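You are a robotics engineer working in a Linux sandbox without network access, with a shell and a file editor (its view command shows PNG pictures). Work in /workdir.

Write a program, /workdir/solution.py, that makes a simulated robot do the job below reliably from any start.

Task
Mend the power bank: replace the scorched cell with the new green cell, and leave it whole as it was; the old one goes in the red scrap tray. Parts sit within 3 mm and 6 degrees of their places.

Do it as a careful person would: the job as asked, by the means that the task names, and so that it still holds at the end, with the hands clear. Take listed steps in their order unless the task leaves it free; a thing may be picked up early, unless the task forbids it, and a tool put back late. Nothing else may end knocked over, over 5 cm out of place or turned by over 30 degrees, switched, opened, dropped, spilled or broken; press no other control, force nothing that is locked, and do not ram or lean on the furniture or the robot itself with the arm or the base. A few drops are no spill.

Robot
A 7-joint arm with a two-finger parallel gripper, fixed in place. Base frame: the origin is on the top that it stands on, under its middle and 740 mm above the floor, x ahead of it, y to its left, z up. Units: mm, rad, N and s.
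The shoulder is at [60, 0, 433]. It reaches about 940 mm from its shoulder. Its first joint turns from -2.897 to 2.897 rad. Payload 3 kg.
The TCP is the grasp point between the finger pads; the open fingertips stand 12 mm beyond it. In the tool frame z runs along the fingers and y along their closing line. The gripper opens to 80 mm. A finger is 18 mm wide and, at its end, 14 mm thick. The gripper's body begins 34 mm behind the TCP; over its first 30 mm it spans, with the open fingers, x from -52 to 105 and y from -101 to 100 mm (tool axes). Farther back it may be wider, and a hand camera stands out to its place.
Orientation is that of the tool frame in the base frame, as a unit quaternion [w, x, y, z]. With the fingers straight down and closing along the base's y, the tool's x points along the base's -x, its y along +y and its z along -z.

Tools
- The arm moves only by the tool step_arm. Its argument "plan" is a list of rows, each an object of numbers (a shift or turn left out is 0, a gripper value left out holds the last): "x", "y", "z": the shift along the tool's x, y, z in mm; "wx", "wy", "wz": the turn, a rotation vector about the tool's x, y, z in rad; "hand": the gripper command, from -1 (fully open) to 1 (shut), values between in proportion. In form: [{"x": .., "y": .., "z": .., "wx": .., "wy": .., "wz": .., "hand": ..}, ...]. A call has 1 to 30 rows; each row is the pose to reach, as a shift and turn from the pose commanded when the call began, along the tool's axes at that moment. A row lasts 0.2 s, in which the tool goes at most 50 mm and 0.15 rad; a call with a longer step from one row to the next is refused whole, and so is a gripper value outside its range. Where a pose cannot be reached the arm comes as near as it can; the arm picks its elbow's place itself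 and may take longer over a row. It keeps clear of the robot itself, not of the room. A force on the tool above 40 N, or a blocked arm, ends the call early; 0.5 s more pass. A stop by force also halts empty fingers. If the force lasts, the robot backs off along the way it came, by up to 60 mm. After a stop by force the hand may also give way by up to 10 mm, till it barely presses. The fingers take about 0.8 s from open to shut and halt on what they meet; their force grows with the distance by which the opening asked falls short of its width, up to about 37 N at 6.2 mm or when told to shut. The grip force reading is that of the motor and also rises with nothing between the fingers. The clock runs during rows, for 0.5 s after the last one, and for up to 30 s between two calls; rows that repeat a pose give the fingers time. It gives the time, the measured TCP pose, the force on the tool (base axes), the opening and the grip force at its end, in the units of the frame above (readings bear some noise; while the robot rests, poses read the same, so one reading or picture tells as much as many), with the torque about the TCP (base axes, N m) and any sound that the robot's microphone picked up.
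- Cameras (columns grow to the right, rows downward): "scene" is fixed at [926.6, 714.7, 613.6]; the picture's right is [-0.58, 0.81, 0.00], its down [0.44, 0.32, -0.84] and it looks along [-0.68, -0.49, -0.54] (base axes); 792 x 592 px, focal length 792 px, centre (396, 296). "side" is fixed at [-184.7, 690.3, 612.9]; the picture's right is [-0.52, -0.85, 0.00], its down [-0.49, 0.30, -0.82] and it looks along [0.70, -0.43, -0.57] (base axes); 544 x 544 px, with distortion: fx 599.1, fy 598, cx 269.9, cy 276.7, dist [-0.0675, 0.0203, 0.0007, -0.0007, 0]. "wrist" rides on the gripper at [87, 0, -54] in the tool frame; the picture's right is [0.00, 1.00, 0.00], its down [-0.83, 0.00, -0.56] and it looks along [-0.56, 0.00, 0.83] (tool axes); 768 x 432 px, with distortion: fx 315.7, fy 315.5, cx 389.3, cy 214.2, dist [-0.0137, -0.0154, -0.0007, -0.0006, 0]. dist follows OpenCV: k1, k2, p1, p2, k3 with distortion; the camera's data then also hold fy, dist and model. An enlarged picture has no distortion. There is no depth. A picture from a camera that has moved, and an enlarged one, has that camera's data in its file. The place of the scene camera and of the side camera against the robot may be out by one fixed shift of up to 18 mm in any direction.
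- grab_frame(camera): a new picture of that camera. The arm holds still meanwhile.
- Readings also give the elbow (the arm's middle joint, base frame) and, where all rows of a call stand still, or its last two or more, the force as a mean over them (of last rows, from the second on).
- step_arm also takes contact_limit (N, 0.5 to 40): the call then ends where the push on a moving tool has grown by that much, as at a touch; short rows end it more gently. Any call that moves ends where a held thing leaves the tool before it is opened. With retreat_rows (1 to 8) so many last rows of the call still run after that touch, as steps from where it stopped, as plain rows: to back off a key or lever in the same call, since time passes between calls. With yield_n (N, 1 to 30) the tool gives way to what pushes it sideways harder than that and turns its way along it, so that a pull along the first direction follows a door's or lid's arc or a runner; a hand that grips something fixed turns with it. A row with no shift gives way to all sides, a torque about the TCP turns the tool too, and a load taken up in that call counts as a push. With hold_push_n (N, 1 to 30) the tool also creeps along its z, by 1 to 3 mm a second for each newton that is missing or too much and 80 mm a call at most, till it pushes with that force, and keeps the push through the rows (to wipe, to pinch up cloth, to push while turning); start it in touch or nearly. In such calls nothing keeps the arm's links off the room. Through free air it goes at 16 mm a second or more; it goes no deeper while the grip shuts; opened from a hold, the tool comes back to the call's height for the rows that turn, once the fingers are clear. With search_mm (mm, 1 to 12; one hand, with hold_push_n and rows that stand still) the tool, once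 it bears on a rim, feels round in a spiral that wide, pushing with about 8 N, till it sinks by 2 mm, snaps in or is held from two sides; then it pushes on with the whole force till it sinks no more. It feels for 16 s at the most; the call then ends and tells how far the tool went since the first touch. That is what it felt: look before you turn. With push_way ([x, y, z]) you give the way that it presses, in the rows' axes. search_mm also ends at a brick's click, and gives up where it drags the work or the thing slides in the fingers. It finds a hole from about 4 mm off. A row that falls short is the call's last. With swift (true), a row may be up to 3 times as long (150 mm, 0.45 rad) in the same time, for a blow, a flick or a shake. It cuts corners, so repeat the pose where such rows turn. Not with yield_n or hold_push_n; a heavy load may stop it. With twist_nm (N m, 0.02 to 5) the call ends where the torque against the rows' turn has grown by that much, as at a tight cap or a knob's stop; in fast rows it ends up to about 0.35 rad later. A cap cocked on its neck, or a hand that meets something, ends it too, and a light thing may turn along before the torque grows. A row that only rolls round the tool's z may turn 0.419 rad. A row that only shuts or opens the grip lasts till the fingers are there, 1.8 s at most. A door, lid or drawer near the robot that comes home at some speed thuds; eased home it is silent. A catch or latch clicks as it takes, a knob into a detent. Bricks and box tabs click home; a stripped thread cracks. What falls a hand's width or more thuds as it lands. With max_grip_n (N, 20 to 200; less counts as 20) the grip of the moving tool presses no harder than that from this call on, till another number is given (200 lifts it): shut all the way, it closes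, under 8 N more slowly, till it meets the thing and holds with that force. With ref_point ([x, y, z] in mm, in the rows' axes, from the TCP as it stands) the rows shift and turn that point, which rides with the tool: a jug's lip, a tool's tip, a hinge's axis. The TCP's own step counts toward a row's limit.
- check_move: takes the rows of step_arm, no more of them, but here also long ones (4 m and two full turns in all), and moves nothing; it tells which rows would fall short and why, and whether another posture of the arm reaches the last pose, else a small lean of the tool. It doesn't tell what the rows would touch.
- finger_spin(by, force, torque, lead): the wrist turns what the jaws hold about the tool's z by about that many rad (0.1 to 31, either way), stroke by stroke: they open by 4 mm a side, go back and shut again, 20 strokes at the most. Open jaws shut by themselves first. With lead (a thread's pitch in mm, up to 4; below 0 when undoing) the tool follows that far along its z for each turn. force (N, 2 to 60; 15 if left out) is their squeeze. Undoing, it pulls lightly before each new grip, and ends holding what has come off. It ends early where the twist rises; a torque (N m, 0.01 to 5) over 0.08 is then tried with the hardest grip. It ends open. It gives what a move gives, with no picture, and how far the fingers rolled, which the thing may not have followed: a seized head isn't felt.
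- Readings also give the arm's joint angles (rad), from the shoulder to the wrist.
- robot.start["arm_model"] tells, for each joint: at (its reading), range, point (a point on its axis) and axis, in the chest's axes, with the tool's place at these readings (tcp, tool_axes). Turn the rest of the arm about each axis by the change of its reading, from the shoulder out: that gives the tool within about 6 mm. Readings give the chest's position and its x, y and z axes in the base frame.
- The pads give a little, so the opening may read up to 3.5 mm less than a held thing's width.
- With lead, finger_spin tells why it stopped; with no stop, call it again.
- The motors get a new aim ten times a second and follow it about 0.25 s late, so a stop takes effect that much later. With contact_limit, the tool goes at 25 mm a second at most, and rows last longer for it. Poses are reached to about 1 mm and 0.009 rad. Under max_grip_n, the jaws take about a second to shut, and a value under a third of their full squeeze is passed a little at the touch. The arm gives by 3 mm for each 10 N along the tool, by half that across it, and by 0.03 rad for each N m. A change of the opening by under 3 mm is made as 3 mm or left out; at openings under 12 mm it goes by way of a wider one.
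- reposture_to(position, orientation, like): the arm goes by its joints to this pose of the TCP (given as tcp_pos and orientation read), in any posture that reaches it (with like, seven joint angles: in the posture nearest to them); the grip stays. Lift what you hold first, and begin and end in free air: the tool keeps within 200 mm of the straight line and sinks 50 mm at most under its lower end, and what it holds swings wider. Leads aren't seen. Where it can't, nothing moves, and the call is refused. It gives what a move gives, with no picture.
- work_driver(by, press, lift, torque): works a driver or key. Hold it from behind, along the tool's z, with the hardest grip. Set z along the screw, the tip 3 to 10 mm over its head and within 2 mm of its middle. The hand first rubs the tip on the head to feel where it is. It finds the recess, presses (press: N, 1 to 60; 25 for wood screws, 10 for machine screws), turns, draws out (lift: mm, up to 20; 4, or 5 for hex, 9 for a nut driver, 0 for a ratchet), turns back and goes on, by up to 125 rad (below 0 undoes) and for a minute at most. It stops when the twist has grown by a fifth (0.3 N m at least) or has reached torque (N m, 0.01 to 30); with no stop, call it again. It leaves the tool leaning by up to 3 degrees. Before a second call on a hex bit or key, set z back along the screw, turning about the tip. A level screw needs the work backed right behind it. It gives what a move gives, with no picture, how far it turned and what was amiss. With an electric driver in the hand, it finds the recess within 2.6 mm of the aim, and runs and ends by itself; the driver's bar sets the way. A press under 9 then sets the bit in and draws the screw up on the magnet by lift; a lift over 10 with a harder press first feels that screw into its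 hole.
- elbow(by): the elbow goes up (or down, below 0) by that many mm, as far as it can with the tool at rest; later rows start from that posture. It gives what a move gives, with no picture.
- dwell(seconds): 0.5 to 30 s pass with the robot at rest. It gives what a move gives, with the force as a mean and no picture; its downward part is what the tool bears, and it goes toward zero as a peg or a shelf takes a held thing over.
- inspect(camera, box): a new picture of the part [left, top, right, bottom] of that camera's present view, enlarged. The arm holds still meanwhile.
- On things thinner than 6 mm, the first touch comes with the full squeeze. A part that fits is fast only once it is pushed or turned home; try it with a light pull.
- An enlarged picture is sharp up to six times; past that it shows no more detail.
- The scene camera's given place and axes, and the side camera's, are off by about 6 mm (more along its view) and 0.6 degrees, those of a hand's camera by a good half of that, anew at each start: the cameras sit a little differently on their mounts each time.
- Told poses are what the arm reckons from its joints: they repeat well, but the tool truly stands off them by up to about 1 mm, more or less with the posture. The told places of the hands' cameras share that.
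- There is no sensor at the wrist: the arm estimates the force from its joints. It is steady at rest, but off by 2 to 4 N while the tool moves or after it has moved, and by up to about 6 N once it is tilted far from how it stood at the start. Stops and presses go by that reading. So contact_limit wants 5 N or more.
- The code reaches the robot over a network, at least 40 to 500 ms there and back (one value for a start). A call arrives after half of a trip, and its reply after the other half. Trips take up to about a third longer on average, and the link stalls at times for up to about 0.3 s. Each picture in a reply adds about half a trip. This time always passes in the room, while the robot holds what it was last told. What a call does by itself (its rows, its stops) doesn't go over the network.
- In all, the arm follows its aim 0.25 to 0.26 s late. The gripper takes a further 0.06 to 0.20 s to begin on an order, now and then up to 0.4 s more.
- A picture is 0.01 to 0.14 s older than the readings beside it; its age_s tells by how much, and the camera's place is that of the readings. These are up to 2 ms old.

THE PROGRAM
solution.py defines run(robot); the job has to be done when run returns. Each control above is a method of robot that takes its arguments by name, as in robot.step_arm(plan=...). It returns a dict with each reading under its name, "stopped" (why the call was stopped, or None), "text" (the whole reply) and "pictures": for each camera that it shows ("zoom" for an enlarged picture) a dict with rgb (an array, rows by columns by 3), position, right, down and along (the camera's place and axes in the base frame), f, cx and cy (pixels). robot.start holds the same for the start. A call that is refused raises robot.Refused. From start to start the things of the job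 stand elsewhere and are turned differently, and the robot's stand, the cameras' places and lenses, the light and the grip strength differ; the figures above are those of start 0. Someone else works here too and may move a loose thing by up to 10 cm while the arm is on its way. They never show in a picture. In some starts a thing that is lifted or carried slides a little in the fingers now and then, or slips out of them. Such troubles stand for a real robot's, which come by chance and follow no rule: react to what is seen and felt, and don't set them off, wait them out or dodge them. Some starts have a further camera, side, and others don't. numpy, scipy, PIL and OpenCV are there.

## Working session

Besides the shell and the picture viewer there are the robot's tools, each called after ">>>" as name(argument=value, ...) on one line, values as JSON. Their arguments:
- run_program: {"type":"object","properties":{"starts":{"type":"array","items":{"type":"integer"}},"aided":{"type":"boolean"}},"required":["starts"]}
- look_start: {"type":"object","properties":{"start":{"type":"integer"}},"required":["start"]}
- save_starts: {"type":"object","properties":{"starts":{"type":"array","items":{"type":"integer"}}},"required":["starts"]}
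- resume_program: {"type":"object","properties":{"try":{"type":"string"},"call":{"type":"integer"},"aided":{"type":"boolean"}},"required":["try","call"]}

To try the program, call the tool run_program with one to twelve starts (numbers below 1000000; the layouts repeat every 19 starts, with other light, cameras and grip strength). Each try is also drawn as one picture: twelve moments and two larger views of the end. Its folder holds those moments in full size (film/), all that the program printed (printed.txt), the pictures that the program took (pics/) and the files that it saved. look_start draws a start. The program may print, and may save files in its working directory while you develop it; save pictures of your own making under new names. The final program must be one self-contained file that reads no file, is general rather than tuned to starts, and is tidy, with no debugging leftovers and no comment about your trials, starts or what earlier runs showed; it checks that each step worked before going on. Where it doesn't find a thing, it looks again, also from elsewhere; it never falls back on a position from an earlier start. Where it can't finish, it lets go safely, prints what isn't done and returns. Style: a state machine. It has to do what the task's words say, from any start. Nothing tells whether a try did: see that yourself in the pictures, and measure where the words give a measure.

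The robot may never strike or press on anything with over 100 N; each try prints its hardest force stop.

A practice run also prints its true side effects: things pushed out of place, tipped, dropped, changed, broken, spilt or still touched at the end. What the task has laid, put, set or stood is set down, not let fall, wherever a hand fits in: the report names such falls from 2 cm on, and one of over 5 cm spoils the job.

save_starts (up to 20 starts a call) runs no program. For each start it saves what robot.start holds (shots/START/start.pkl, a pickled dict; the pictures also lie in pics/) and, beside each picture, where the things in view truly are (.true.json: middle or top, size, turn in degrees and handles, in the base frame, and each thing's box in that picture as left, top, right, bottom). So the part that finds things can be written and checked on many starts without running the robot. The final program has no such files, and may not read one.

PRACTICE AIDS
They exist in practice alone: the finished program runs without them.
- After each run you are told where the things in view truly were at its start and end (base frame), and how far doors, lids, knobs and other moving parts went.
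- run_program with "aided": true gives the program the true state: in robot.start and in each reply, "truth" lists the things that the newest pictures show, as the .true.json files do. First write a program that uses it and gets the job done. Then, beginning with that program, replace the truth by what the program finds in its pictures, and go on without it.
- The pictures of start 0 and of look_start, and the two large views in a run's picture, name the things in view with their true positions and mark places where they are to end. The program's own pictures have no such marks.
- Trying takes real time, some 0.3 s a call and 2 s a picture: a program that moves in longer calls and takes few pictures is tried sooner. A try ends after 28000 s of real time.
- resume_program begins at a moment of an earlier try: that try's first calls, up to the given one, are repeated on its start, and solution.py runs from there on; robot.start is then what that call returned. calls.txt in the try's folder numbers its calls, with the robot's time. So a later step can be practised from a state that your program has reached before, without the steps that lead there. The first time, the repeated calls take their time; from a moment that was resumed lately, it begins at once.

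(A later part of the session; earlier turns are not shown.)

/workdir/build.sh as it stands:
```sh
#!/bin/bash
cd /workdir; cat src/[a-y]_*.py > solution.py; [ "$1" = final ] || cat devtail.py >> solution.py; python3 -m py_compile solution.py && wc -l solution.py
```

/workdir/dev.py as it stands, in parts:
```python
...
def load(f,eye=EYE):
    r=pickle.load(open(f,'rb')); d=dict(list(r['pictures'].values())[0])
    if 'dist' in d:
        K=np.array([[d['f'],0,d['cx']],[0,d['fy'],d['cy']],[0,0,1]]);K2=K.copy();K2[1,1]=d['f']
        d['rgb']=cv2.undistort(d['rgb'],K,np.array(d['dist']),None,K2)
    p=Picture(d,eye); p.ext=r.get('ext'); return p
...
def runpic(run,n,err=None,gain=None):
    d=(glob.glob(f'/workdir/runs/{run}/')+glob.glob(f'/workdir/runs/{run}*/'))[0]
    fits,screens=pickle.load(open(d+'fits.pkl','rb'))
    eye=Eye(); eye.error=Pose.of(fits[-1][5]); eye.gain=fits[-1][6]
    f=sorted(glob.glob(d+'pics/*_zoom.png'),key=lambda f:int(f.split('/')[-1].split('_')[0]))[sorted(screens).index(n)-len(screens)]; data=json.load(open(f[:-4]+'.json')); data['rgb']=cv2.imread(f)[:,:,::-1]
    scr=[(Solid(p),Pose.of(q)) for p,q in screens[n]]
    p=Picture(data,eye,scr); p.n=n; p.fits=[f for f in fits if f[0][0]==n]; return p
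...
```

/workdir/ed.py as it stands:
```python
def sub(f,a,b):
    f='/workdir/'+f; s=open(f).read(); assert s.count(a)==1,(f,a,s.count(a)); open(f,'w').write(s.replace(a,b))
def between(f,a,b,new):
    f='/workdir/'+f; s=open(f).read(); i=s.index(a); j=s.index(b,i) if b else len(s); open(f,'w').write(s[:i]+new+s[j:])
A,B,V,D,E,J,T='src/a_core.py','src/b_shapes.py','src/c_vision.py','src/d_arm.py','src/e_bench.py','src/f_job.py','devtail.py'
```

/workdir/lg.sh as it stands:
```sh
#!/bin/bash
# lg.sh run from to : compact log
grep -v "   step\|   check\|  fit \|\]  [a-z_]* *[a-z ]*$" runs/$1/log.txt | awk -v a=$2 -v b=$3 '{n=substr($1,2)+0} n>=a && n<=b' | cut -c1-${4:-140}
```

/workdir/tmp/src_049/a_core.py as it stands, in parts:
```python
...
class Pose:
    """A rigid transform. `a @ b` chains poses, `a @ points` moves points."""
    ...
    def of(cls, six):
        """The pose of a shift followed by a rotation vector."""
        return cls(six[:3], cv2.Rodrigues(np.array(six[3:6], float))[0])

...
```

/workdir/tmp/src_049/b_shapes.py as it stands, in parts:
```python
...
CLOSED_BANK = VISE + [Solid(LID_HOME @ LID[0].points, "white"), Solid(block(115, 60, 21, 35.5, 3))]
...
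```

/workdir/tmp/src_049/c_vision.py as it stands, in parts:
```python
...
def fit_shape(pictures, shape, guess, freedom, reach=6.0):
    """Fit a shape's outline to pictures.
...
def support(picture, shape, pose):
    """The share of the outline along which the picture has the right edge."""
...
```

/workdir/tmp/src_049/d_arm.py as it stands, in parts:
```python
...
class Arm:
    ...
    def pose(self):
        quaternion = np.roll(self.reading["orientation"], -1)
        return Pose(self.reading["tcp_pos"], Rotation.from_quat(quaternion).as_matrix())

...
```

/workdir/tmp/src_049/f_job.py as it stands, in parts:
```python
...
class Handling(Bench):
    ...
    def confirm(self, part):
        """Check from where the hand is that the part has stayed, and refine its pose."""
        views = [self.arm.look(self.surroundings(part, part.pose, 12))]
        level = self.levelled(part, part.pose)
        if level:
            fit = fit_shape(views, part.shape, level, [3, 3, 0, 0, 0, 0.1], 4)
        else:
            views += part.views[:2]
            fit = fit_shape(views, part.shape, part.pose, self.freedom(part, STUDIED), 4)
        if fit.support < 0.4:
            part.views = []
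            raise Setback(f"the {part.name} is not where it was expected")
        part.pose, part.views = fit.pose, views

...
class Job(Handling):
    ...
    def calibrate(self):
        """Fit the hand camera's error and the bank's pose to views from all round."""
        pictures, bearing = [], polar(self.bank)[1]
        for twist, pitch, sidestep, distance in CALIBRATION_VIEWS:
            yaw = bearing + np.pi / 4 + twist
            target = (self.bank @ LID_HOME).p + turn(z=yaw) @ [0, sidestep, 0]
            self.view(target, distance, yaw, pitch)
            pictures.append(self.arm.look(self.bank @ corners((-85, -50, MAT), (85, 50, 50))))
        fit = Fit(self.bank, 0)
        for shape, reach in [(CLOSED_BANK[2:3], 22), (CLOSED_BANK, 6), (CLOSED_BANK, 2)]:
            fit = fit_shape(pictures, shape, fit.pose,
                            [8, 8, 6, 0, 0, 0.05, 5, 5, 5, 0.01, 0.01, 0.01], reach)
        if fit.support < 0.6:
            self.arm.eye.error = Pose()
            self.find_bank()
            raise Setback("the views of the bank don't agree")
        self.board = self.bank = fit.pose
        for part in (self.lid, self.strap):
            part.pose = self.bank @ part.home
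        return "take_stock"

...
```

>>> run_program(starts=[3000,3001,3002,3003,3004,3005,3006,3007,3008,3009,3010,3011])

```text
start 3000: the program ran to its end; ended at 290 s after 229 calls; force stops 0; side effects: none; picture: runs/049_start3000/film.png
truly, at the start (base frame, mm): green cell middle [203.0, 274.0, 15.0], turned -27.0 degrees; power bank lid middle [425.0, 280.0, 49.0], turned -180.0 degrees; red scrap tray top [240.0, 365.0, 10.0], turned -180.0 degrees; scrap tray middle [240.0, 365.0, 19.0], turned -180.0 degrees; clamped power bank middle [425.0, 280.0, 29.0], turned -180.0 degrees; blue job board middle [425.0, 265.0, 9.0], turned -180.0 degrees; power bank leaflet middle [421.0, -36.0, 133.0], turned -177.0 degrees
truly, at the end (base frame, mm): green cell middle [441.0, 295.0, 45.0], turned -180.0 degrees; power bank lid middle [425.0, 280.0, 49.0], turned -180.0 degrees; scorched cell middle [240.0, 365.0, 19.0], turned 180.0 degrees; red scrap tray top [240.0, 365.0, 10.0], turned -180.0 degrees; clamped power bank middle [425.0, 280.0, 29.0], turned -180.0 degrees; blue job board middle [425.0, 265.0, 9.0], turned 180.0 degrees; scrap tray middle [240.0, 365.0, 19.0], turned -180.0 degrees; power bank leaflet middle [421.0, -36.0, 133.0], turned -177.0 degrees
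The power bank is mended and the scorched cell is in the scrap tray.

start 3001: the program ran to its end; ended at 266 s after 212 calls; force stops 0; side effects: none; picture: runs/049_start3001/film.png
truly, at the start (base frame, mm): green cell middle [479.0, 391.0, 15.0], turned -71.0 degrees; power bank lid middle [475.0, 280.0, 49.0], turned -180.0 degrees; red scrap tray top [290.0, 365.0, 10.0], turned -180.0 degrees; clamped power bank middle [475.0, 280.0, 29.0], turned -180.0 degrees; blue job board middle [475.0, 265.0, 9.0], turned -180.0 degrees; scrap tray middle [290.0, 365.0, 19.0], turned -180.0 degrees; power bank leaflet middle [407.0, -38.0, 133.0], turned 178.0 degrees
truly, at the end (base frame, mm): green cell middle [491.0, 296.0, 45.0], turned 180.0 degrees; power bank lid middle [475.0, 280.0, 49.0], turned -180.0 degrees; scorched cell middle [289.0, 362.0, 19.0], turned 180.0 degrees; red scrap tray top [290.0, 365.0, 10.0], turned -180.0 degrees; clamped power bank middle [475.0, 280.0, 29.0], turned 180.0 degrees; blue job board middle [475.0, 265.0, 9.0], turned -180.0 degrees; scrap tray middle [290.0, 365.0, 19.0], turned -180.0 degrees; power bank leaflet middle [407.0, -38.0, 133.0], turned 178.0 degrees
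The power bank is mended and the scorched cell is in the scrap tray.

start 3002: the program ran to its end; ended at 241 s after 223 calls; force stops 0; side effects: none; picture: runs/049_start3002/film.png
truly, at the start (base frame, mm): green cell middle [235.0, 282.0, 15.0], turned 173.0 degrees; power bank lid middle [475.0, 280.0, 49.0], turned -180.0 degrees; red scrap tray top [290.0, 365.0, 10.0], turned -180.0 degrees; scrap tray middle [290.0, 365.0, 19.0], turned -180.0 degrees
truly, at the end (base frame, mm): green cell middle [491.0, 295.0, 45.0], turned 180.0 degrees; power bank lid middle [475.0, 280.0, 49.0], turned -180.0 degrees; scorched cell middle [289.0, 365.0, 19.0], turned 180.0 degrees; red scrap tray top [290.0, 365.0, 10.0], turned 180.0 degrees; clamped power bank middle [475.0, 280.0, 29.0], turned 180.0 degrees; blue job board middle [475.0, 265.0, 9.0], turned -180.0 degrees; scrap tray middle [290.0, 365.0, 19.0], turned 180.0 degrees; power bank leaflet middle [397.0, -27.0, 133.0], turned 171.0 degrees
The power bank is mended and the scorched cell is in the scrap tray.

start 3003: the program ran to its end; ended at 322 s after 251 calls; force stops 0; side effects: none; picture: runs/049_start3003/film.png
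truly, at the start (base frame, mm): green cell middle [293.0, -49.0, 15.0], turned -162.0 degrees; power bank lid middle [499.0, -173.0, 49.0], turned 135.0 degrees; red scrap tray top [428.0, 18.0, 10.0], turned 135.0 degrees; clamped power bank middle [499.0, -173.0, 29.0], turned 135.0 degrees; blue job board middle [488.0, -184.0, 9.0], turned 135.0 degrees; scrap tray middle [428.0, 18.0, 19.0], turned 135.0 degrees; power bank leaflet middle [329.0, -427.0, 133.0], turned 129.0 degrees
truly, at the end (base frame, mm): green cell middle [521.0, -173.0, 45.0], turned 135.0 degrees; power bank lid middle [499.0, -173.0, 49.0], turned 135.0 degrees; scorched cell middle [426.0, 16.0, 19.0], turned 135.0 degrees; red scrap tray top [428.0, 18.0, 10.0], turned 135.0 degrees; clamped power bank middle [499.0, -173.0, 29.0], turned 135.0 degrees; blue job board middle [488.0, -184.0, 9.0], turned 135.0 degrees; scrap tray middle [428.0, 18.0, 19.0], turned 135.0 degrees; power bank leaflet middle [329.0, -427.0, 133.0], turned 129.0 degrees
While putting the scorched cell in the scrap tray: the scorched cell has left the fingers.
The power bank is mended and the scorched cell is in the scrap tray.

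start 3004: the program ran to its end; ended at 249 s after 220 calls; force stops 0; side effects: none; picture: runs/049_start3004/film.png
truly, at the start (base frame, mm): green cell middle [214.0, 267.0, 15.0], turned -85.0 degrees; power bank lid middle [425.0, 280.0, 49.0], turned -180.0 degrees; red scrap tray top [240.0, 365.0, 10.0], turned -180.0 degrees; scrap tray middle [240.0, 365.0, 19.0], turned -180.0 degrees; clamped power bank middle [425.0, 280.0, 29.0], turned -180.0 degrees; blue job board middle [425.0, 265.0, 9.0], turned -180.0 degrees
truly, at the end (base frame, mm): green cell middle [441.0, 295.0, 45.0], turned -180.0 degrees; power bank lid middle [425.0, 280.0, 49.0], turned -180.0 degrees; scorched cell middle [241.0, 361.0, 19.0], turned 180.0 degrees; red scrap tray top [240.0, 365.0, 10.0], turned -180.0 degrees; clamped power bank middle [425.0, 280.0, 29.0], turned -180.0 degrees; blue job board middle [425.0, 265.0, 9.0], turned -180.0 degrees; scrap tray middle [240.0, 365.0, 19.0], turned -180.0 degrees; power bank leaflet middle [401.0, -27.0, 133.0], turned 172.0 degrees
The power bank is mended and the scorched cell is in the scrap tray.

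start 3005: the simulator could not run this start; take another

start 3006: the program ran to its end; ended at 354 s after 253 calls; force stops 0; side effects: none; picture: runs/049_start3006/film.png
truly, at the start (base frame, mm): green cell middle [303.0, -61.0, 15.0], turned 24.0 degrees; power bank lid middle [499.0, -173.0, 49.0], turned 135.0 degrees; red scrap tray top [428.0, 18.0, 10.0], turned 135.0 degrees; scrap tray middle [428.0, 18.0, 19.0], turned 135.0 degrees; clamped power bank middle [499.0, -173.0, 29.0], turned 135.0 degrees; blue job board middle [488.0, -184.0, 9.0], turned 135.0 degrees
truly, at the end (base frame, mm): green cell middle [521.0, -174.0, 45.0], turned 135.0 degrees; power bank lid middle [499.0, -173.0, 49.0], turned 135.0 degrees; scorched cell middle [428.0, 18.0, 19.0], turned 135.0 degrees; red scrap tray top [428.0, 18.0, 10.0], turned 135.0 degrees; clamped power bank middle [499.0, -173.0, 29.0], turned 135.0 degrees; blue job board middle [488.0, -184.0, 9.0], turned 135.0 degrees; scrap tray middle [428.0, 18.0, 19.0], turned 135.0 degrees; power bank leaflet middle [279.0, -404.0, 133.0], turned 129.0 degrees
While putting in the new cell: the new cell has to be gripped anew.
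The power bank is mended and the scorched cell is in the scrap tray.

start 3007: the program ran to its end; ended at 260 s after 215 calls; force stops 0; side effects: none; picture: runs/049_start3007/film.png
truly, at the start (base frame, mm): green cell middle [241.0, 280.0, 15.0], turned 134.0 degrees; power bank lid middle [475.0, 280.0, 49.0], turned -180.0 degrees; red scrap tray top [290.0, 365.0, 10.0], turned -180.0 degrees; clamped power bank middle [475.0, 280.0, 29.0], turned -180.0 degrees; blue job board middle [475.0, 265.0, 9.0], turned -180.0 degrees; power bank leaflet middle [585.0, -38.0, 133.0], turned 172.0 degrees; scrap tray middle [290.0, 365.0, 19.0], turned -180.0 degrees
truly, at the end (base frame, mm): green cell middle [491.0, 296.0, 45.0], turned 180.0 degrees; power bank lid middle [475.0, 280.0, 49.0], turned 180.0 degrees; scorched cell middle [290.0, 365.0, 19.0], turned 180.0 degrees; red scrap tray top [290.0, 365.0, 10.0], turned -180.0 degrees; clamped power bank middle [475.0, 280.0, 29.0], turned 180.0 degrees; blue job board middle [475.0, 265.0, 9.0], turned -180.0 degrees; scrap tray middle [290.0, 365.0, 19.0], turned -180.0 degrees; power bank leaflet middle [585.0, -38.0, 133.0], turned 172.0 degrees
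The power bank is mended and the scorched cell is in the scrap tray.

start 3008: the program ran to its end; ended at 316 s after 236 calls; force stops 0; side effects: none; picture: runs/049_start3008/film.png
truly, at the start (base frame, mm): green cell middle [278.0, 209.0, 15.0], turned 162.0 degrees; power bank lid middle [475.0, 280.0, 49.0], turned -180.0 degrees; red scrap tray top [290.0, 365.0, 10.0], turned -180.0 degrees; scrap tray middle [290.0, 365.0, 19.0], turned -180.0 degrees; clamped power bank middle [475.0, 280.0, 29.0], turned -180.0 degrees; blue job board middle [475.0, 265.0, 9.0], turned -180.0 degrees
truly, at the end (base frame, mm): green cell middle [491.0, 295.0, 45.0], turned 180.0 degrees; power bank lid middle [475.0, 280.0, 49.0], turned 180.0 degrees; scorched cell middle [290.0, 365.0, 19.0], turned 180.0 degrees; red scrap tray top [290.0, 365.0, 10.0], turned 180.0 degrees; clamped power bank middle [475.0, 280.0, 29.0], turned 180.0 degrees; blue job board middle [475.0, 265.0, 9.0], turned 180.0 degrees; scrap tray middle [290.0, 365.0, 19.0], turned 180.0 degrees; power bank leaflet middle [515.0, -20.0, 133.0], turned -180.0 degrees
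While putting in the new cell: the new cell has to be gripped anew.
The power bank is mended and the scorched cell is in the scrap tray.

start 3009: the program ran to its end; ended at 311 s after 228 calls; force stops 0; side effects: none; picture: runs/049_start3009/film.png
truly, at the start (base frame, mm): green cell middle [253.0, -23.0, 15.0], turned 83.0 degrees; power bank lid middle [463.0, -138.0, 49.0], turned 135.0 degrees; red scrap tray top [392.0, 53.0, 10.0], turned 135.0 degrees; scrap tray middle [392.0, 53.0, 19.0], turned 135.0 degrees; clamped power bank middle [463.0, -138.0, 29.0], turned 135.0 degrees; blue job board middle [453.0, -148.0, 9.0], turned 135.0 degrees
truly, at the end (base frame, mm): green cell middle [486.0, -137.0, 45.0], turned 135.0 degrees; power bank lid middle [463.0, -138.0, 49.0], turned 135.0 degrees; scorched cell middle [391.0, 52.0, 19.0], turned 135.0 degrees; red scrap tray top [393.0, 53.0, 10.0], turned 135.0 degrees; clamped power bank middle [463.0, -138.0, 29.0], turned 135.0 degrees; blue job board middle [453.0, -148.0, 9.0], turned 135.0 degrees; scrap tray middle [393.0, 53.0, 19.0], turned 135.0 degrees; power bank leaflet middle [199.0, -325.0, 133.0], turned 139.0 degrees
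The power bank is mended and the scorched cell is in the scrap tray.

start 3010: the program ran to its end; ended at 262 s after 247 calls; force stops 0; side effects: none; picture: runs/049_start3010/film.png
truly, at the start (base frame, mm): green cell middle [248.0, 211.0, 15.0], turned 42.0 degrees; power bank lid middle [475.0, 280.0, 49.0], turned -180.0 degrees; red scrap tray top [290.0, 365.0, 10.0], turned -180.0 degrees; power bank leaflet middle [456.0, -24.0, 133.0], turned -175.0 degrees
truly, at the end (base frame, mm): green cell middle [492.0, 295.0, 45.0], turned -180.0 degrees; power bank lid middle [475.0, 280.0, 49.0], turned 180.0 degrees; scorched cell middle [291.0, 365.0, 19.0], turned -180.0 degrees; red scrap tray top [290.0, 365.0, 10.0], turned 180.0 degrees; clamped power bank middle [475.0, 280.0, 29.0], turned 180.0 degrees; blue job board middle [475.0, 265.0, 9.0], turned 180.0 degrees; scrap tray middle [290.0, 365.0, 19.0], turned 180.0 degrees; power bank leaflet middle [456.0, -24.0, 133.0], turned -175.0 degrees
While measuring the power bank: the views of the bank don't agree.
The power bank is mended and the scorched cell is in the scrap tray.

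start 3011: the program ran to its end; ended at 330 s after 244 calls; force stops 0; side effects: none; picture: runs/049_start3011/film.png
truly, at the start (base frame, mm): green cell middle [373.0, 320.0, 15.0], turned -88.0 degrees; power bank lid middle [475.0, 280.0, 49.0], turned -180.0 degrees; red scrap tray top [240.0, 288.0, 10.0], turned -87.0 degrees; power bank leaflet middle [446.0, -37.0, 133.0], turned -172.0 degrees; clamped power bank middle [475.0, 280.0, 29.0], turned -180.0 degrees; blue job board middle [475.0, 265.0, 9.0], turned -180.0 degrees; scrap tray middle [240.0, 288.0, 19.0], turned -87.0 degrees
truly, at the end (base frame, mm): green cell middle [491.0, 295.0, 45.0], turned -180.0 degrees; power bank lid middle [475.0, 280.0, 49.0], turned -180.0 degrees; scorched cell middle [239.0, 288.0, 19.0], turned -87.0 degrees; red scrap tray top [240.0, 288.0, 10.0], turned -87.0 degrees; clamped power bank middle [475.0, 280.0, 29.0], turned -180.0 degrees; blue job board middle [475.0, 265.0, 9.0], turned -180.0 degrees; scrap tray middle [240.0, 288.0, 19.0], turned -87.0 degrees; power bank leaflet middle [446.0, -37.0, 133.0], turned -172.0 degrees
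While putting in the new cell: the new cell has to be gripped anew.
The power bank is mended and the scorched cell is in the scrap tray.
```

```bash
cd /workdir; for r in 049_start3010 047_start22; do awk '{n=substr($1,2)+0} n<=62' runs/$r/log.txt | grep "fit \|cal \|SETB" | cut -c1-140 | head -12; done; echo; for r in runs/04*; do grep -h "fit not blue \[[0-9]*, [0-9]*, [0-9]*, " $r/log.txt | tail -1 | awk '{print $NF}'; done | sort -n | uniq -c | tr '\n' ' '
```

```text
[5]   fit white [5] [475.47, 279.38, 58.63, 0.0, 0.0, 0.05] sup 0.93
[26]   fit white [8, 11, 14, 17, 20, 23, 26] [-1.03, 1.89, 3.05, 0.0, 0.0, -0.11] sup 0.91
[26]   fit not blue [8, 11, 14, 17, 20, 23, 26] [-1.03, 1.84, 3.12, 0.0, 0.0, -0.02] sup 0.67
[26]   fit not blue [8, 11, 14, 17, 20, 23, 26] [-1.02, 1.81, 3.01, 0.0, 0.0, 0.0] sup 0.52
[29]   fit not blue [29] [-0.85, 4.49, 0.0, 0.0, 0.0, 0.07] sup 1.00
[29] SETBACK the views of the bank don't agree
[51]   fit white [33, 36, 39, 42, 45, 48, 51] [-1.09, 2.14, 3.75, 0.0, 0.0, -0.07] sup 0.91
[51]   fit not blue [33, 36, 39, 42, 45, 48, 51] [-1.11, 2.16, 3.97, 0.0, 0.0, -0.02] sup 0.93
[51]   fit not blue [33, 36, 39, 42, 45, 48, 51] [-1.11, 2.16, 3.97, 0.0, 0.0, -0.02] sup 0.93
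[51]   cal [ 2.92  1.56 -3.86  3.02 -2.45  0.6 ] [474.35 281.54  -0.4 ] 0.02264815637664908 [0.9  0.95 1.06]
[54]   fit green [54] [-226.04, -69.11, 15.45, -0.01, -0.37, -138.42] sup 0.73
[54]   fit green [54] [-227.6, -70.12, 13.34, 0.16, 7.48, -139.35] sup 0.62
[5]   fit white [5] [476.06, 177.38, 62.22, 0.0, 0.0, 0.15] sup 0.95
[26]   fit white [8, 11, 14, 17, 20, 23, 26] [-2.12, 2.73, 0.66, 0.0, 0.0, -0.12] sup 0.95
[26]   fit not blue [8, 11, 14, 17, 20, 23, 26] [-2.1, 2.71, 0.49, 0.0, 0.0, -0.1] sup 0.68
[26]   fit not blue [8, 11, 14, 17, 20, 23, 26] [-2.08, 2.69, 0.29, 0.0, 0.0, -0.07] sup 0.49
[29]   fit not blue [29] [-2.0, 5.46, 0.0, 0.0, 0.0, 0.05] sup 1.00
[29] SETBACK the views of the bank don't agree
[51]   fit white [33, 36, 39, 42, 45, 48, 51] [-2.22, 2.77, 0.91, 0.0, 0.0, -0.13] sup 0.95
[51]   fit not blue [33, 36, 39, 42, 45, 48, 51] [-2.19, 2.79, 0.97, 0.0, 0.0, -0.16] sup 0.96
[51]   fit not blue [33, 36, 39, 42, 45, 48, 51] [-2.19, 2.79, 0.97, 0.0, 0.0, -0.16] sup 0.96
[51]   cal [ 2.51  1.09 -1.29  5.77  2.54  3.36] [473.87 180.16   0.19] -0.016068235249963304 [1.01 1.11 1.25]
[54]   fit green [54] [105.82, -37.28, 13.73, 0.02, 1.85, -89.06] sup 0.79
[54]   fit green [54] [107.5, -37.81, 17.1, -0.54, 9.77, -92.09] sup 0.55

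      1 0.63       2 0.65       1 0.66       1 0.69       1 0.74       3 0.77       1 0.78       4 0.79       2 0.80       3 0.81       4 0.82       3 0.83       1 0.84       2 0.86       3 0.87       3 0.88       4 0.89       5 0.90       4 0.91       3 0.92       2 0.93       6 0.94      10 0.95       3 0.96 
```

```bash
cd /workdir && cat > tmp/v.py <<'E'
exec(open('dev.py').read())
for r in ('049_start3010','047_start22'):
    fits,screens=pickle.load(open(f'runs/{r}/fits.pkl','rb'))
    for f in [f for f in fits if len(f[0])==7][2::3]:
        out=[]
        for n in f[0]:
            p=runpic(r,n); p.eye.error=Pose.of(f[5]); pose=Pose.of(f[2])
            g=fit_shape([p],CLOSED_BANK,pose,[3,3,0,0,0,.02],4)
            out.append('%.2f(%.1f)'%(support(p,CLOSED_BANK,pose),np.linalg.norm(g.pose.p-pose.p)))
        print(r,' '.join(out))
E
python3 tmp/v.py; awk '{n=substr($1,2)+0} n<=52 && n>=6' runs/049_start3010/log.txt | grep "   step" | sed -E 's/.*(step [0-9]+).*(Q \[[^]]*\]).*/\1 \2/'
```

```text
049_start3010 0.92(0.1) 0.95(0.1) 0.97(0.3) 0.52(0.9) 0.98(0.1) 0.86(0.2) 0.95(0.1)
049_start3010 0.94(0.1) 0.97(0.4) 0.96(0.4) 0.97(0.2) 0.99(0.1) 0.93(0.1) 0.97(0.1)
047_start22 0.99(0.1) 0.96(0.1) 0.99(0.1) 0.49(1.0) 1.00(0.0) 0.97(0.1) 0.97(0.1)
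047_start22 0.99(0.1) 1.00(0.1) 0.99(0.1) 0.97(0.2) 1.00(0.1) 0.96(0.5) 0.97(0.1)
step 8 Q [0.485, 0.688, 0.051, 1.782, 0.393, 1.054, 0.593]
step 11 Q [0.429, 0.401, 0.0, 2.412, 0.002, 0.33, -0.051]
step 11 Q [0.59, 0.778, 0.019, 1.669, -0.401, 1.105, -0.517]
step 6 Q [0.356, 0.332, 0.274, 2.648, -0.22, 0.099, -0.548]
step 12 Q [0.604, 0.485, 0.037, 2.318, -0.859, 0.421, -0.941]
step 9 Q [-0.105, 0.457, 0.494, 2.414, -0.59, 0.379, -2.274]
step 5 Q [0.768, 0.387, -0.047, 2.344, -1.667, 0.325, -0.846]
step 3 Q [0.665, 0.347, -0.11, 2.414, -1.833, 0.216, -0.819]
step 21 Q [0.6, 0.716, -0.016, 1.705, 0.178, 1.206, 0.236]
step 5 Q [0.56, 0.688, -0.023, 1.775, 0.438, 1.066, 0.567]
step 11 Q [0.511, 0.408, -0.063, 2.405, 0.073, 0.332, -0.101]
step 12 Q [0.67, 0.782, -0.066, 1.667, -0.328, 1.091, -0.562]
step 6 Q [0.429, 0.328, 0.236, 2.641, -0.089, 0.108, -0.648]
step 12 Q [0.707, 0.487, -0.051, 2.32, -0.768, 0.398, -1.004]
step 9 Q [-0.033, 0.445, 0.442, 2.414, -0.525, 0.368, -2.318]
step 5 Q [0.941, 0.4, -0.215, 2.337, -1.625, 0.271, -0.855]
```

```bash
cd /workdir && cat > tmp/e.py <<'E'
exec(open('ed.py').read())
sub(J,'''        if fit.support < 0.6:
            self.arm.eye.error = Pose()''','''        if fit.support < 0.4:
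            self.arm.eye.error = Pose()''')
E
python3 tmp/e.py; ./build.sh
```

```text
1828 solution.py
```

>>> run_program(starts=[3012,3013,3014,3015,3016,3017,3018,3019,3020,3021,3022,3023])

```text
start 3012: the program ran to its end; ended at 355 s after 234 calls; force stops 0; side effects: none; picture: runs/050_start3012/film.png
truly, at the start (base frame, mm): green cell middle [247.0, 254.0, 15.0], turned 16.0 degrees; power bank lid middle [475.0, 280.0, 49.0], turned -180.0 degrees; red scrap tray top [290.0, 365.0, 10.0], turned -180.0 degrees; power bank leaflet middle [539.0, -22.0, 133.0], turned -175.0 degrees; clamped power bank middle [475.0, 280.0, 29.0], turned -180.0 degrees; blue job board middle [475.0, 265.0, 9.0], turned -180.0 degrees
truly, at the end (base frame, mm): green cell middle [491.0, 295.0, 45.0], turned 180.0 degrees; power bank lid middle [475.0, 280.0, 49.0], turned 180.0 degrees; scorched cell middle [289.0, 363.0, 19.0], turned -180.0 degrees; red scrap tray top [290.0, 365.0, 10.0], turned 180.0 degrees; clamped power bank middle [475.0, 280.0, 29.0], turned 180.0 degrees; blue job board middle [475.0, 265.0, 9.0], turned 180.0 degrees; scrap tray middle [290.0, 365.0, 19.0], turned 180.0 degrees; power bank leaflet middle [539.0, -22.0, 133.0], turned -175.0 degrees
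The power bank is mended and the scorched cell is in the scrap tray.

start 3013: the program ran to its end; ended at 246 s after 220 calls; force stops 0; side effects: none; picture: runs/050_start3013/film.png
truly, at the start (base frame, mm): green cell middle [242.0, 267.0, 15.0], turned -51.0 degrees; power bank lid middle [475.0, 280.0, 49.0], turned -180.0 degrees; red scrap tray top [290.0, 365.0, 10.0], turned -180.0 degrees; clamped power bank middle [475.0, 280.0, 29.0], turned -180.0 degrees; blue job board middle [475.0, 265.0, 9.0], turned -180.0 degrees; scrap tray middle [290.0, 365.0, 19.0], turned -180.0 degrees; power bank leaflet middle [441.0, -34.0, 133.0], turned 178.0 degrees
truly, at the end (base frame, mm): green cell middle [491.0, 295.0, 45.0], turned -180.0 degrees; power bank lid middle [475.0, 280.0, 49.0], turned 180.0 degrees; scorched cell middle [289.0, 363.0, 19.0], turned 180.0 degrees; red scrap tray top [290.0, 365.0, 10.0], turned -180.0 degrees; clamped power bank middle [475.0, 280.0, 29.0], turned -180.0 degrees; blue job board middle [475.0, 265.0, 9.0], turned 180.0 degrees; scrap tray middle [290.0, 365.0, 19.0], turned -180.0 degrees; power bank leaflet middle [441.0, -34.0, 133.0], turned 178.0 degrees
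The power bank is mended and the scorched cell is in the scrap tray.

start 3014: the program ran to its end; ended at 280 s after 334 calls; force stops 0; side effects: none; picture: runs/050_start3014/film.png
truly, at the start (base frame, mm): green cell middle [187.0, 266.0, 15.0], turned -28.0 degrees; power bank lid middle [425.0, 280.0, 49.0], turned -180.0 degrees; red scrap tray top [240.0, 365.0, 10.0], turned -180.0 degrees; scrap tray middle [240.0, 365.0, 19.0], turned -180.0 degrees; clamped power bank middle [425.0, 280.0, 29.0], turned -180.0 degrees; blue job board middle [425.0, 265.0, 9.0], turned -180.0 degrees
truly, at the end (base frame, mm): green cell middle [441.0, 295.0, 45.0], turned -180.0 degrees; power bank lid middle [425.0, 280.0, 49.0], turned -180.0 degrees; scorched cell middle [240.0, 362.0, 19.0], turned -180.0 degrees; red scrap tray top [240.0, 365.0, 10.0], turned 180.0 degrees; clamped power bank middle [425.0, 280.0, 29.0], turned -180.0 degrees; blue job board middle [425.0, 265.0, 9.0], turned 180.0 degrees; scrap tray middle [240.0, 365.0, 19.0], turned 180.0 degrees; power bank leaflet middle [505.0, -23.0, 133.0], turned 175.0 degrees
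While putting in the new cell: the new cell has to be gripped anew.
The power bank is mended and the scorched cell is in the scrap tray.

start 3015: the program ran to its end; ended at 236 s after 221 calls; force stops 0; side effects: none; picture: runs/050_start3015/film.png
truly, at the start (base frame, mm): green cell middle [259.0, 257.0, 15.0], turned -98.0 degrees; power bank lid middle [475.0, 280.0, 49.0], turned -180.0 degrees; red scrap tray top [290.0, 365.0, 10.0], turned -180.0 degrees; scrap tray middle [290.0, 365.0, 19.0], turned -180.0 degrees; clamped power bank middle [475.0, 280.0, 29.0], turned -180.0 degrees; blue job board middle [475.0, 265.0, 9.0], turned -180.0 degrees
truly, at the end (base frame, mm): green cell middle [491.0, 296.0, 45.0], turned -180.0 degrees; power bank lid middle [475.0, 280.0, 49.0], turned -180.0 degrees; scorched cell middle [289.0, 366.0, 19.0], turned -180.0 degrees; red scrap tray top [290.0, 365.0, 10.0], turned -180.0 degrees; clamped power bank middle [475.0, 280.0, 29.0], turned -180.0 degrees; blue job board middle [475.0, 265.0, 9.0], turned 180.0 degrees; scrap tray middle [290.0, 365.0, 19.0], turned -180.0 degrees; power bank leaflet middle [488.0, -27.0, 133.0], turned 174.0 degrees
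The power bank is mended and the scorched cell is in the scrap tray.

start 3016: the program ran to its end; ended at 289 s after 218 calls; force stops 0; side effects: none; picture: runs/050_start3016/film.png
truly, at the start (base frame, mm): green cell middle [244.0, 615.0, 15.0], turned 120.0 degrees; power bank lid middle [230.0, 375.0, 49.0], turned 90.0 degrees; red scrap tray top [315.0, 560.0, 10.0], turned 90.0 degrees; clamped power bank middle [230.0, 375.0, 29.0], turned 90.0 degrees; blue job board middle [215.0, 375.0, 9.0], turned 90.0 degrees; scrap tray middle [315.0, 560.0, 19.0], turned 90.0 degrees; power bank leaflet middle [-64.0, 483.0, 133.0], turned 93.0 degrees
truly, at the end (base frame, mm): green cell middle [245.0, 359.0, 45.0], turned 90.0 degrees; power bank lid middle [230.0, 375.0, 49.0], turned 90.0 degrees; scorched cell middle [317.0, 559.0, 19.0], turned 90.0 degrees; red scrap tray top [315.0, 560.0, 10.0], turned 90.0 degrees; clamped power bank middle [230.0, 375.0, 29.0], turned 90.0 degrees; blue job board middle [215.0, 375.0, 9.0], turned 90.0 degrees; scrap tray middle [315.0, 560.0, 19.0], turned 90.0 degrees; power bank leaflet middle [-64.0, 483.0, 133.0], turned 93.0 degrees
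The power bank is mended and the scorched cell is in the scrap tray.

start 3017: the program ran to its end; ended at 241 s after 215 calls; force stops 0; side effects: none; picture: runs/050_start3017/film.png
truly, at the start (base frame, mm): green cell middle [250.0, 243.0, 17.0], turned -25.0 degrees; power bank lid middle [475.0, 280.0, 49.0], turned -180.0 degrees; red scrap tray top [290.0, 365.0, 10.0], turned -180.0 degrees; clamped power bank middle [475.0, 280.0, 29.0], turned -180.0 degrees; scrap tray middle [290.0, 365.0, 19.0], turned -180.0 degrees; blue job board middle [475.0, 265.0, 9.0], turned -180.0 degrees; power bank leaflet middle [378.0, -24.0, 133.0], turned 174.0 degrees
truly, at the end (base frame, mm): green cell middle [491.0, 295.0, 45.0], turned 180.0 degrees; power bank lid middle [475.0, 280.0, 49.0], turned -180.0 degrees; scorched cell middle [290.0, 363.0, 19.0], turned 180.0 degrees; red scrap tray top [290.0, 365.0, 10.0], turned -180.0 degrees; clamped power bank middle [475.0, 280.0, 29.0], turned -180.0 degrees; blue job board middle [475.0, 265.0, 9.0], turned 180.0 degrees; scrap tray middle [290.0, 365.0, 19.0], turned -180.0 degrees; power bank leaflet middle [378.0, -24.0, 133.0], turned 174.0 degrees
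The power bank is mended and the scorched cell is in the scrap tray.

start 3018: the program ran to its end; ended at 304 s after 226 calls; force stops 0; side effects: none; picture: runs/050_start3018/film.png
truly, at the start (base frame, mm): green cell middle [262.0, -6.0, 15.0], turned -122.0 degrees; power bank lid middle [463.0, -138.0, 49.0], turned 135.0 degrees; red scrap tray top [392.0, 53.0, 10.0], turned 135.0 degrees; clamped power bank middle [463.0, -138.0, 29.0], turned 135.0 degrees; scrap tray middle [392.0, 53.0, 19.0], turned 135.0 degrees; blue job board middle [453.0, -148.0, 9.0], turned 135.0 degrees; power bank leaflet middle [232.0, -331.0, 133.0], turned 136.0 degrees
truly, at the end (base frame, mm): green cell middle [485.0, -139.0, 45.0], turned 135.0 degrees; power bank lid middle [463.0, -138.0, 49.0], turned 135.0 degrees; scorched cell middle [390.0, 51.0, 19.0], turned 135.0 degrees; red scrap tray top [393.0, 53.0, 10.0], turned 135.0 degrees; clamped power bank middle [463.0, -138.0, 29.0], turned 135.0 degrees; blue job board middle [453.0, -148.0, 9.0], turned 135.0 degrees; scrap tray middle [393.0, 53.0, 19.0], turned 135.0 degrees; power bank leaflet middle [232.0, -331.0, 133.0], turned 136.0 degrees
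While putting the lid back: the lid is not where it was expected.
The power bank is mended and the scorched cell is in the scrap tray.

start 3019: the program ran to its end; ended at 310 s after 238 calls; force stops 0; side effects: none; picture: runs/050_start3019/film.png
truly, at the start (base frame, mm): green cell middle [203.0, 274.0, 15.0], turned -27.0 degrees; power bank lid middle [425.0, 280.0, 49.0], turned -180.0 degrees; red scrap tray top [240.0, 365.0, 10.0], turned -180.0 degrees; scrap tray middle [240.0, 365.0, 19.0], turned -180.0 degrees; clamped power bank middle [425.0, 280.0, 29.0], turned -180.0 degrees
truly, at the end (base frame, mm): green cell middle [441.0, 296.0, 45.0], turned -180.0 degrees; power bank lid middle [425.0, 280.0, 49.0], turned -180.0 degrees; scorched cell middle [241.0, 363.0, 19.0], turned -180.0 degrees; red scrap tray top [240.0, 365.0, 10.0], turned 180.0 degrees; clamped power bank middle [425.0, 280.0, 29.0], turned -180.0 degrees; blue job board middle [425.0, 265.0, 9.0], turned 180.0 degrees; scrap tray middle [240.0, 365.0, 19.0], turned 180.0 degrees; power bank leaflet middle [421.0, -36.0, 133.0], turned -177.0 degrees
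While putting the lid back: the lid is not where it was expected.
The power bank is mended and the scorched cell is in the scrap tray.

start 3020: the program ran to its end; ended at 221 s after 215 calls; force stops 0; side effects: none; picture: runs/050_start3020/film.png
truly, at the start (base frame, mm): green cell middle [479.0, 391.0, 15.0], turned -71.0 degrees; power bank lid middle [475.0, 280.0, 49.0], turned -180.0 degrees; red scrap tray top [290.0, 365.0, 10.0], turned -180.0 degrees; clamped power bank middle [475.0, 280.0, 29.0], turned -180.0 degrees; blue job board middle [475.0, 265.0, 9.0], turned -180.0 degrees; power bank leaflet middle [407.0, -38.0, 133.0], turned 178.0 degrees; scrap tray middle [290.0, 365.0, 19.0], turned -180.0 degrees
truly, at the end (base frame, mm): green cell middle [491.0, 295.0, 45.0], turned -180.0 degrees; power bank lid middle [475.0, 280.0, 49.0], turned -180.0 degrees; scorched cell middle [290.0, 363.0, 19.0], turned 180.0 degrees; red scrap tray top [290.0, 365.0, 10.0], turned -180.0 degrees; clamped power bank middle [475.0, 280.0, 29.0], turned -180.0 degrees; blue job board middle [475.0, 265.0, 9.0], turned 180.0 degrees; scrap tray middle [290.0, 365.0, 19.0], turned -180.0 degrees; power bank leaflet middle [407.0, -38.0, 133.0], turned 178.0 degrees
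The power bank is mended and the scorched cell is in the scrap tray.

start 3021: the program ran to its end; ended at 289 s after 248 calls; force stops 0; side effects: none; picture: runs/050_start3021/film.png
truly, at the start (base frame, mm): green cell middle [235.0, 282.0, 15.0], turned 173.0 degrees; power bank lid middle [475.0, 280.0, 49.0], turned -180.0 degrees; red scrap tray top [290.0, 365.0, 10.0], turned -180.0 degrees; scrap tray middle [290.0, 365.0, 19.0], turned -180.0 degrees
truly, at the end (base frame, mm): green cell middle [491.0, 295.0, 45.0], turned -180.0 degrees; power bank lid middle [475.0, 280.0, 49.0], turned -180.0 degrees; scorched cell middle [290.0, 361.0, 19.0], turned 180.0 degrees; red scrap tray top [290.0, 365.0, 10.0], turned -180.0 degrees; clamped power bank middle [475.0, 280.0, 29.0], turned -180.0 degrees; blue job board middle [475.0, 265.0, 9.0], turned 180.0 degrees; scrap tray middle [290.0, 365.0, 19.0], turned -180.0 degrees; power bank leaflet middle [397.0, -27.0, 133.0], turned 171.0 degrees
While taking off the lid: the lid has left the fingers.
The power bank is mended and the scorched cell is in the scrap tray.

start 3022: the program ran to its end; ended at 219 s after 216 calls; force stops 0; side effects: none; picture: runs/050_start3022/film.png
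truly, at the start (base frame, mm): green cell middle [293.0, -49.0, 15.0], turned -162.0 degrees; power bank lid middle [499.0, -173.0, 49.0], turned 135.0 degrees; red scrap tray top [428.0, 18.0, 10.0], turned 135.0 degrees; power bank leaflet middle [329.0, -427.0, 133.0], turned 129.0 degrees; clamped power bank middle [499.0, -173.0, 29.0], turned 135.0 degrees; blue job board middle [488.0, -184.0, 9.0], turned 135.0 degrees; scrap tray middle [428.0, 18.0, 19.0], turned 135.0 degrees
truly, at the end (base frame, mm): green cell middle [521.0, -174.0, 45.0], turned 135.0 degrees; power bank lid middle [499.0, -173.0, 49.0], turned 135.0 degrees; scorched cell middle [426.0, 17.0, 19.0], turned 135.0 degrees; red scrap tray top [428.0, 18.0, 10.0], turned 135.0 degrees; clamped power bank middle [499.0, -173.0, 29.0], turned 135.0 degrees; blue job board middle [488.0, -184.0, 9.0], turned 135.0 degrees; scrap tray middle [428.0, 18.0, 19.0], turned 135.0 degrees; power bank leaflet middle [329.0, -427.0, 133.0], turned 129.0 degrees
The power bank is mended and the scorched cell is in the scrap tray.

start 3023: the program ran to its end; ended at 239 s after 214 calls; force stops 0; side effects: none; picture: runs/050_start3023/film.png
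truly, at the start (base frame, mm): green cell middle [214.0, 267.0, 15.0], turned -85.0 degrees; power bank lid middle [425.0, 280.0, 49.0], turned -180.0 degrees; red scrap tray top [240.0, 365.0, 10.0], turned -180.0 degrees; power bank leaflet middle [401.0, -27.0, 133.0], turned 172.0 degrees
truly, at the end (base frame, mm): green cell middle [441.0, 296.0, 45.0], turned -180.0 degrees; power bank lid middle [425.0, 280.0, 49.0], turned 180.0 degrees; scorched cell middle [240.0, 363.0, 19.0], turned -180.0 degrees; red scrap tray top [240.0, 365.0, 10.0], turned 180.0 degrees; clamped power bank middle [425.0, 280.0, 29.0], turned 180.0 degrees; blue job board middle [425.0, 265.0, 9.0], turned -180.0 degrees; scrap tray middle [240.0, 365.0, 19.0], turned 180.0 degrees; power bank leaflet middle [401.0, -27.0, 133.0], turned 172.0 degrees
The power bank is mended and the scorched cell is in the scrap tray.
```

```bash
cd /workdir; for r in 050_start3018 050_start3019; do n=$(grep -m1 "SETBACK the lid is not" runs/$r/log.txt | sed -E 's/^\[([0-9]+)\].*/\1/'); awk -v b=$n '{n=substr($1,2)+0} n>=b-6 && n<=b+9' runs/$r/log.txt | grep "found\|SETB\|fit white \[[0-9]*\] " | cut -c1-110; done; grep -c "check" runs/050_start3014/log.txt; grep "check" runs/050_start3014/log.txt | awk '{print int(substr($1,2)/20)*20}' | uniq -c | tr '\n' ';'; ./lg.sh 050_start3014 120 330 | grep "found\|grip \|SETB\|carry -> T" | cut -c1-110
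```

```text
[179]   found strap [30.77, 0.05, 61.12, 0.0, 0.0, -0.28]
[182]   fit white [182] [168.0, 24.7, 34.26, -0.14, -0.24, -0.01] sup 1.00
[182]   found lid [168.0, 24.7, 33.1, 0.0, 0.0, -0.01]
[185]   fit white [185] [168.0, 24.71, 33.1, 0.0, 0.0, -0.03] sup 0.00
[185] SETBACK the lid is not where it was expected
[189]   fit white [189] [168.0, 24.7, 33.1, 0.0, 0.0, -0.01] sup 0.00
[193]   found lid [188.8, 77.67, 33.1, 0.0, 0.0, 0.88]
[191]   found strap [31.16, 0.0, 60.48, 0.0, 0.0, -0.57]
[194]   fit white [194] [167.39, 23.42, 33.93, -0.22, 0.09, -0.03] sup 1.00
[194]   found lid [167.39, 23.42, 33.1, 0.0, 0.0, -0.03]
[197]   fit white [197] [167.39, 23.42, 33.1, 0.0, 0.0, -0.03] sup 0.00
[197] SETBACK the lid is not where it was expected
[201]   fit white [201] [167.39, 23.42, 33.1, 0.0, 0.0, -0.03] sup 0.00
[205]   found lid [191.26, 85.94, 33.1, 0.0, 0.0, 0.65]
96
     20 120;     20 140;     20 160;     20 180;     16 200;[217]   grip [-13.74   0.     7.51   3.09   0.     0.55] [17.   26.    4.12]
[231]   carry -> True [-72.0, 96.0, 15.22, 0.0, 0.0, 0.0]
[237] SETBACK the new cell has to be gripped anew
[241]   found new cell [-71.73, 95.91, 15.22, 0.0, 0.0, -0.05]
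[244]   grip [-4.    0.    7.    0.    3.14  0.  ] [17. 32.  0.]
[257]   carry -> True [16.0, 15.55, 44.4, -22.0, 0.0, 0.0]
[266]   found new cell [15.73, 14.69, 44.4, 0.0, 0.0, 0.06]
[272]   found strap [12.83, 71.66, 21.7, 0.0, 0.0, 89.5]
[274]   grip [0.   0.   3.6  0.   3.14 0.  ] [47. 60.  0.]
[287]   carry -> True [30.57, 0.11, 60.24, 0.05, 0.45, 0.19]
[298]   found strap [31.3, 0.05, 60.24, 0.0, 0.0, 0.05]
[301]   found lid [168.54, 24.16, 33.1, 0.0, 0.0, -0.03]
[303]   grip [  0.     0.   -10.     0.     3.14   0.  ] [58.6 74.   0. ]
[316]   carry -> True [0.57, -0.16, 62.68, -0.19, 0.02, -0.06]
[327]   found lid [0.17, -0.1, 62.68, 0.0, 0.0, -0.02]
[330]   found scrap tray [-184.22, 84.73, 6.0, 0.0, 0.0, -0.06]
```

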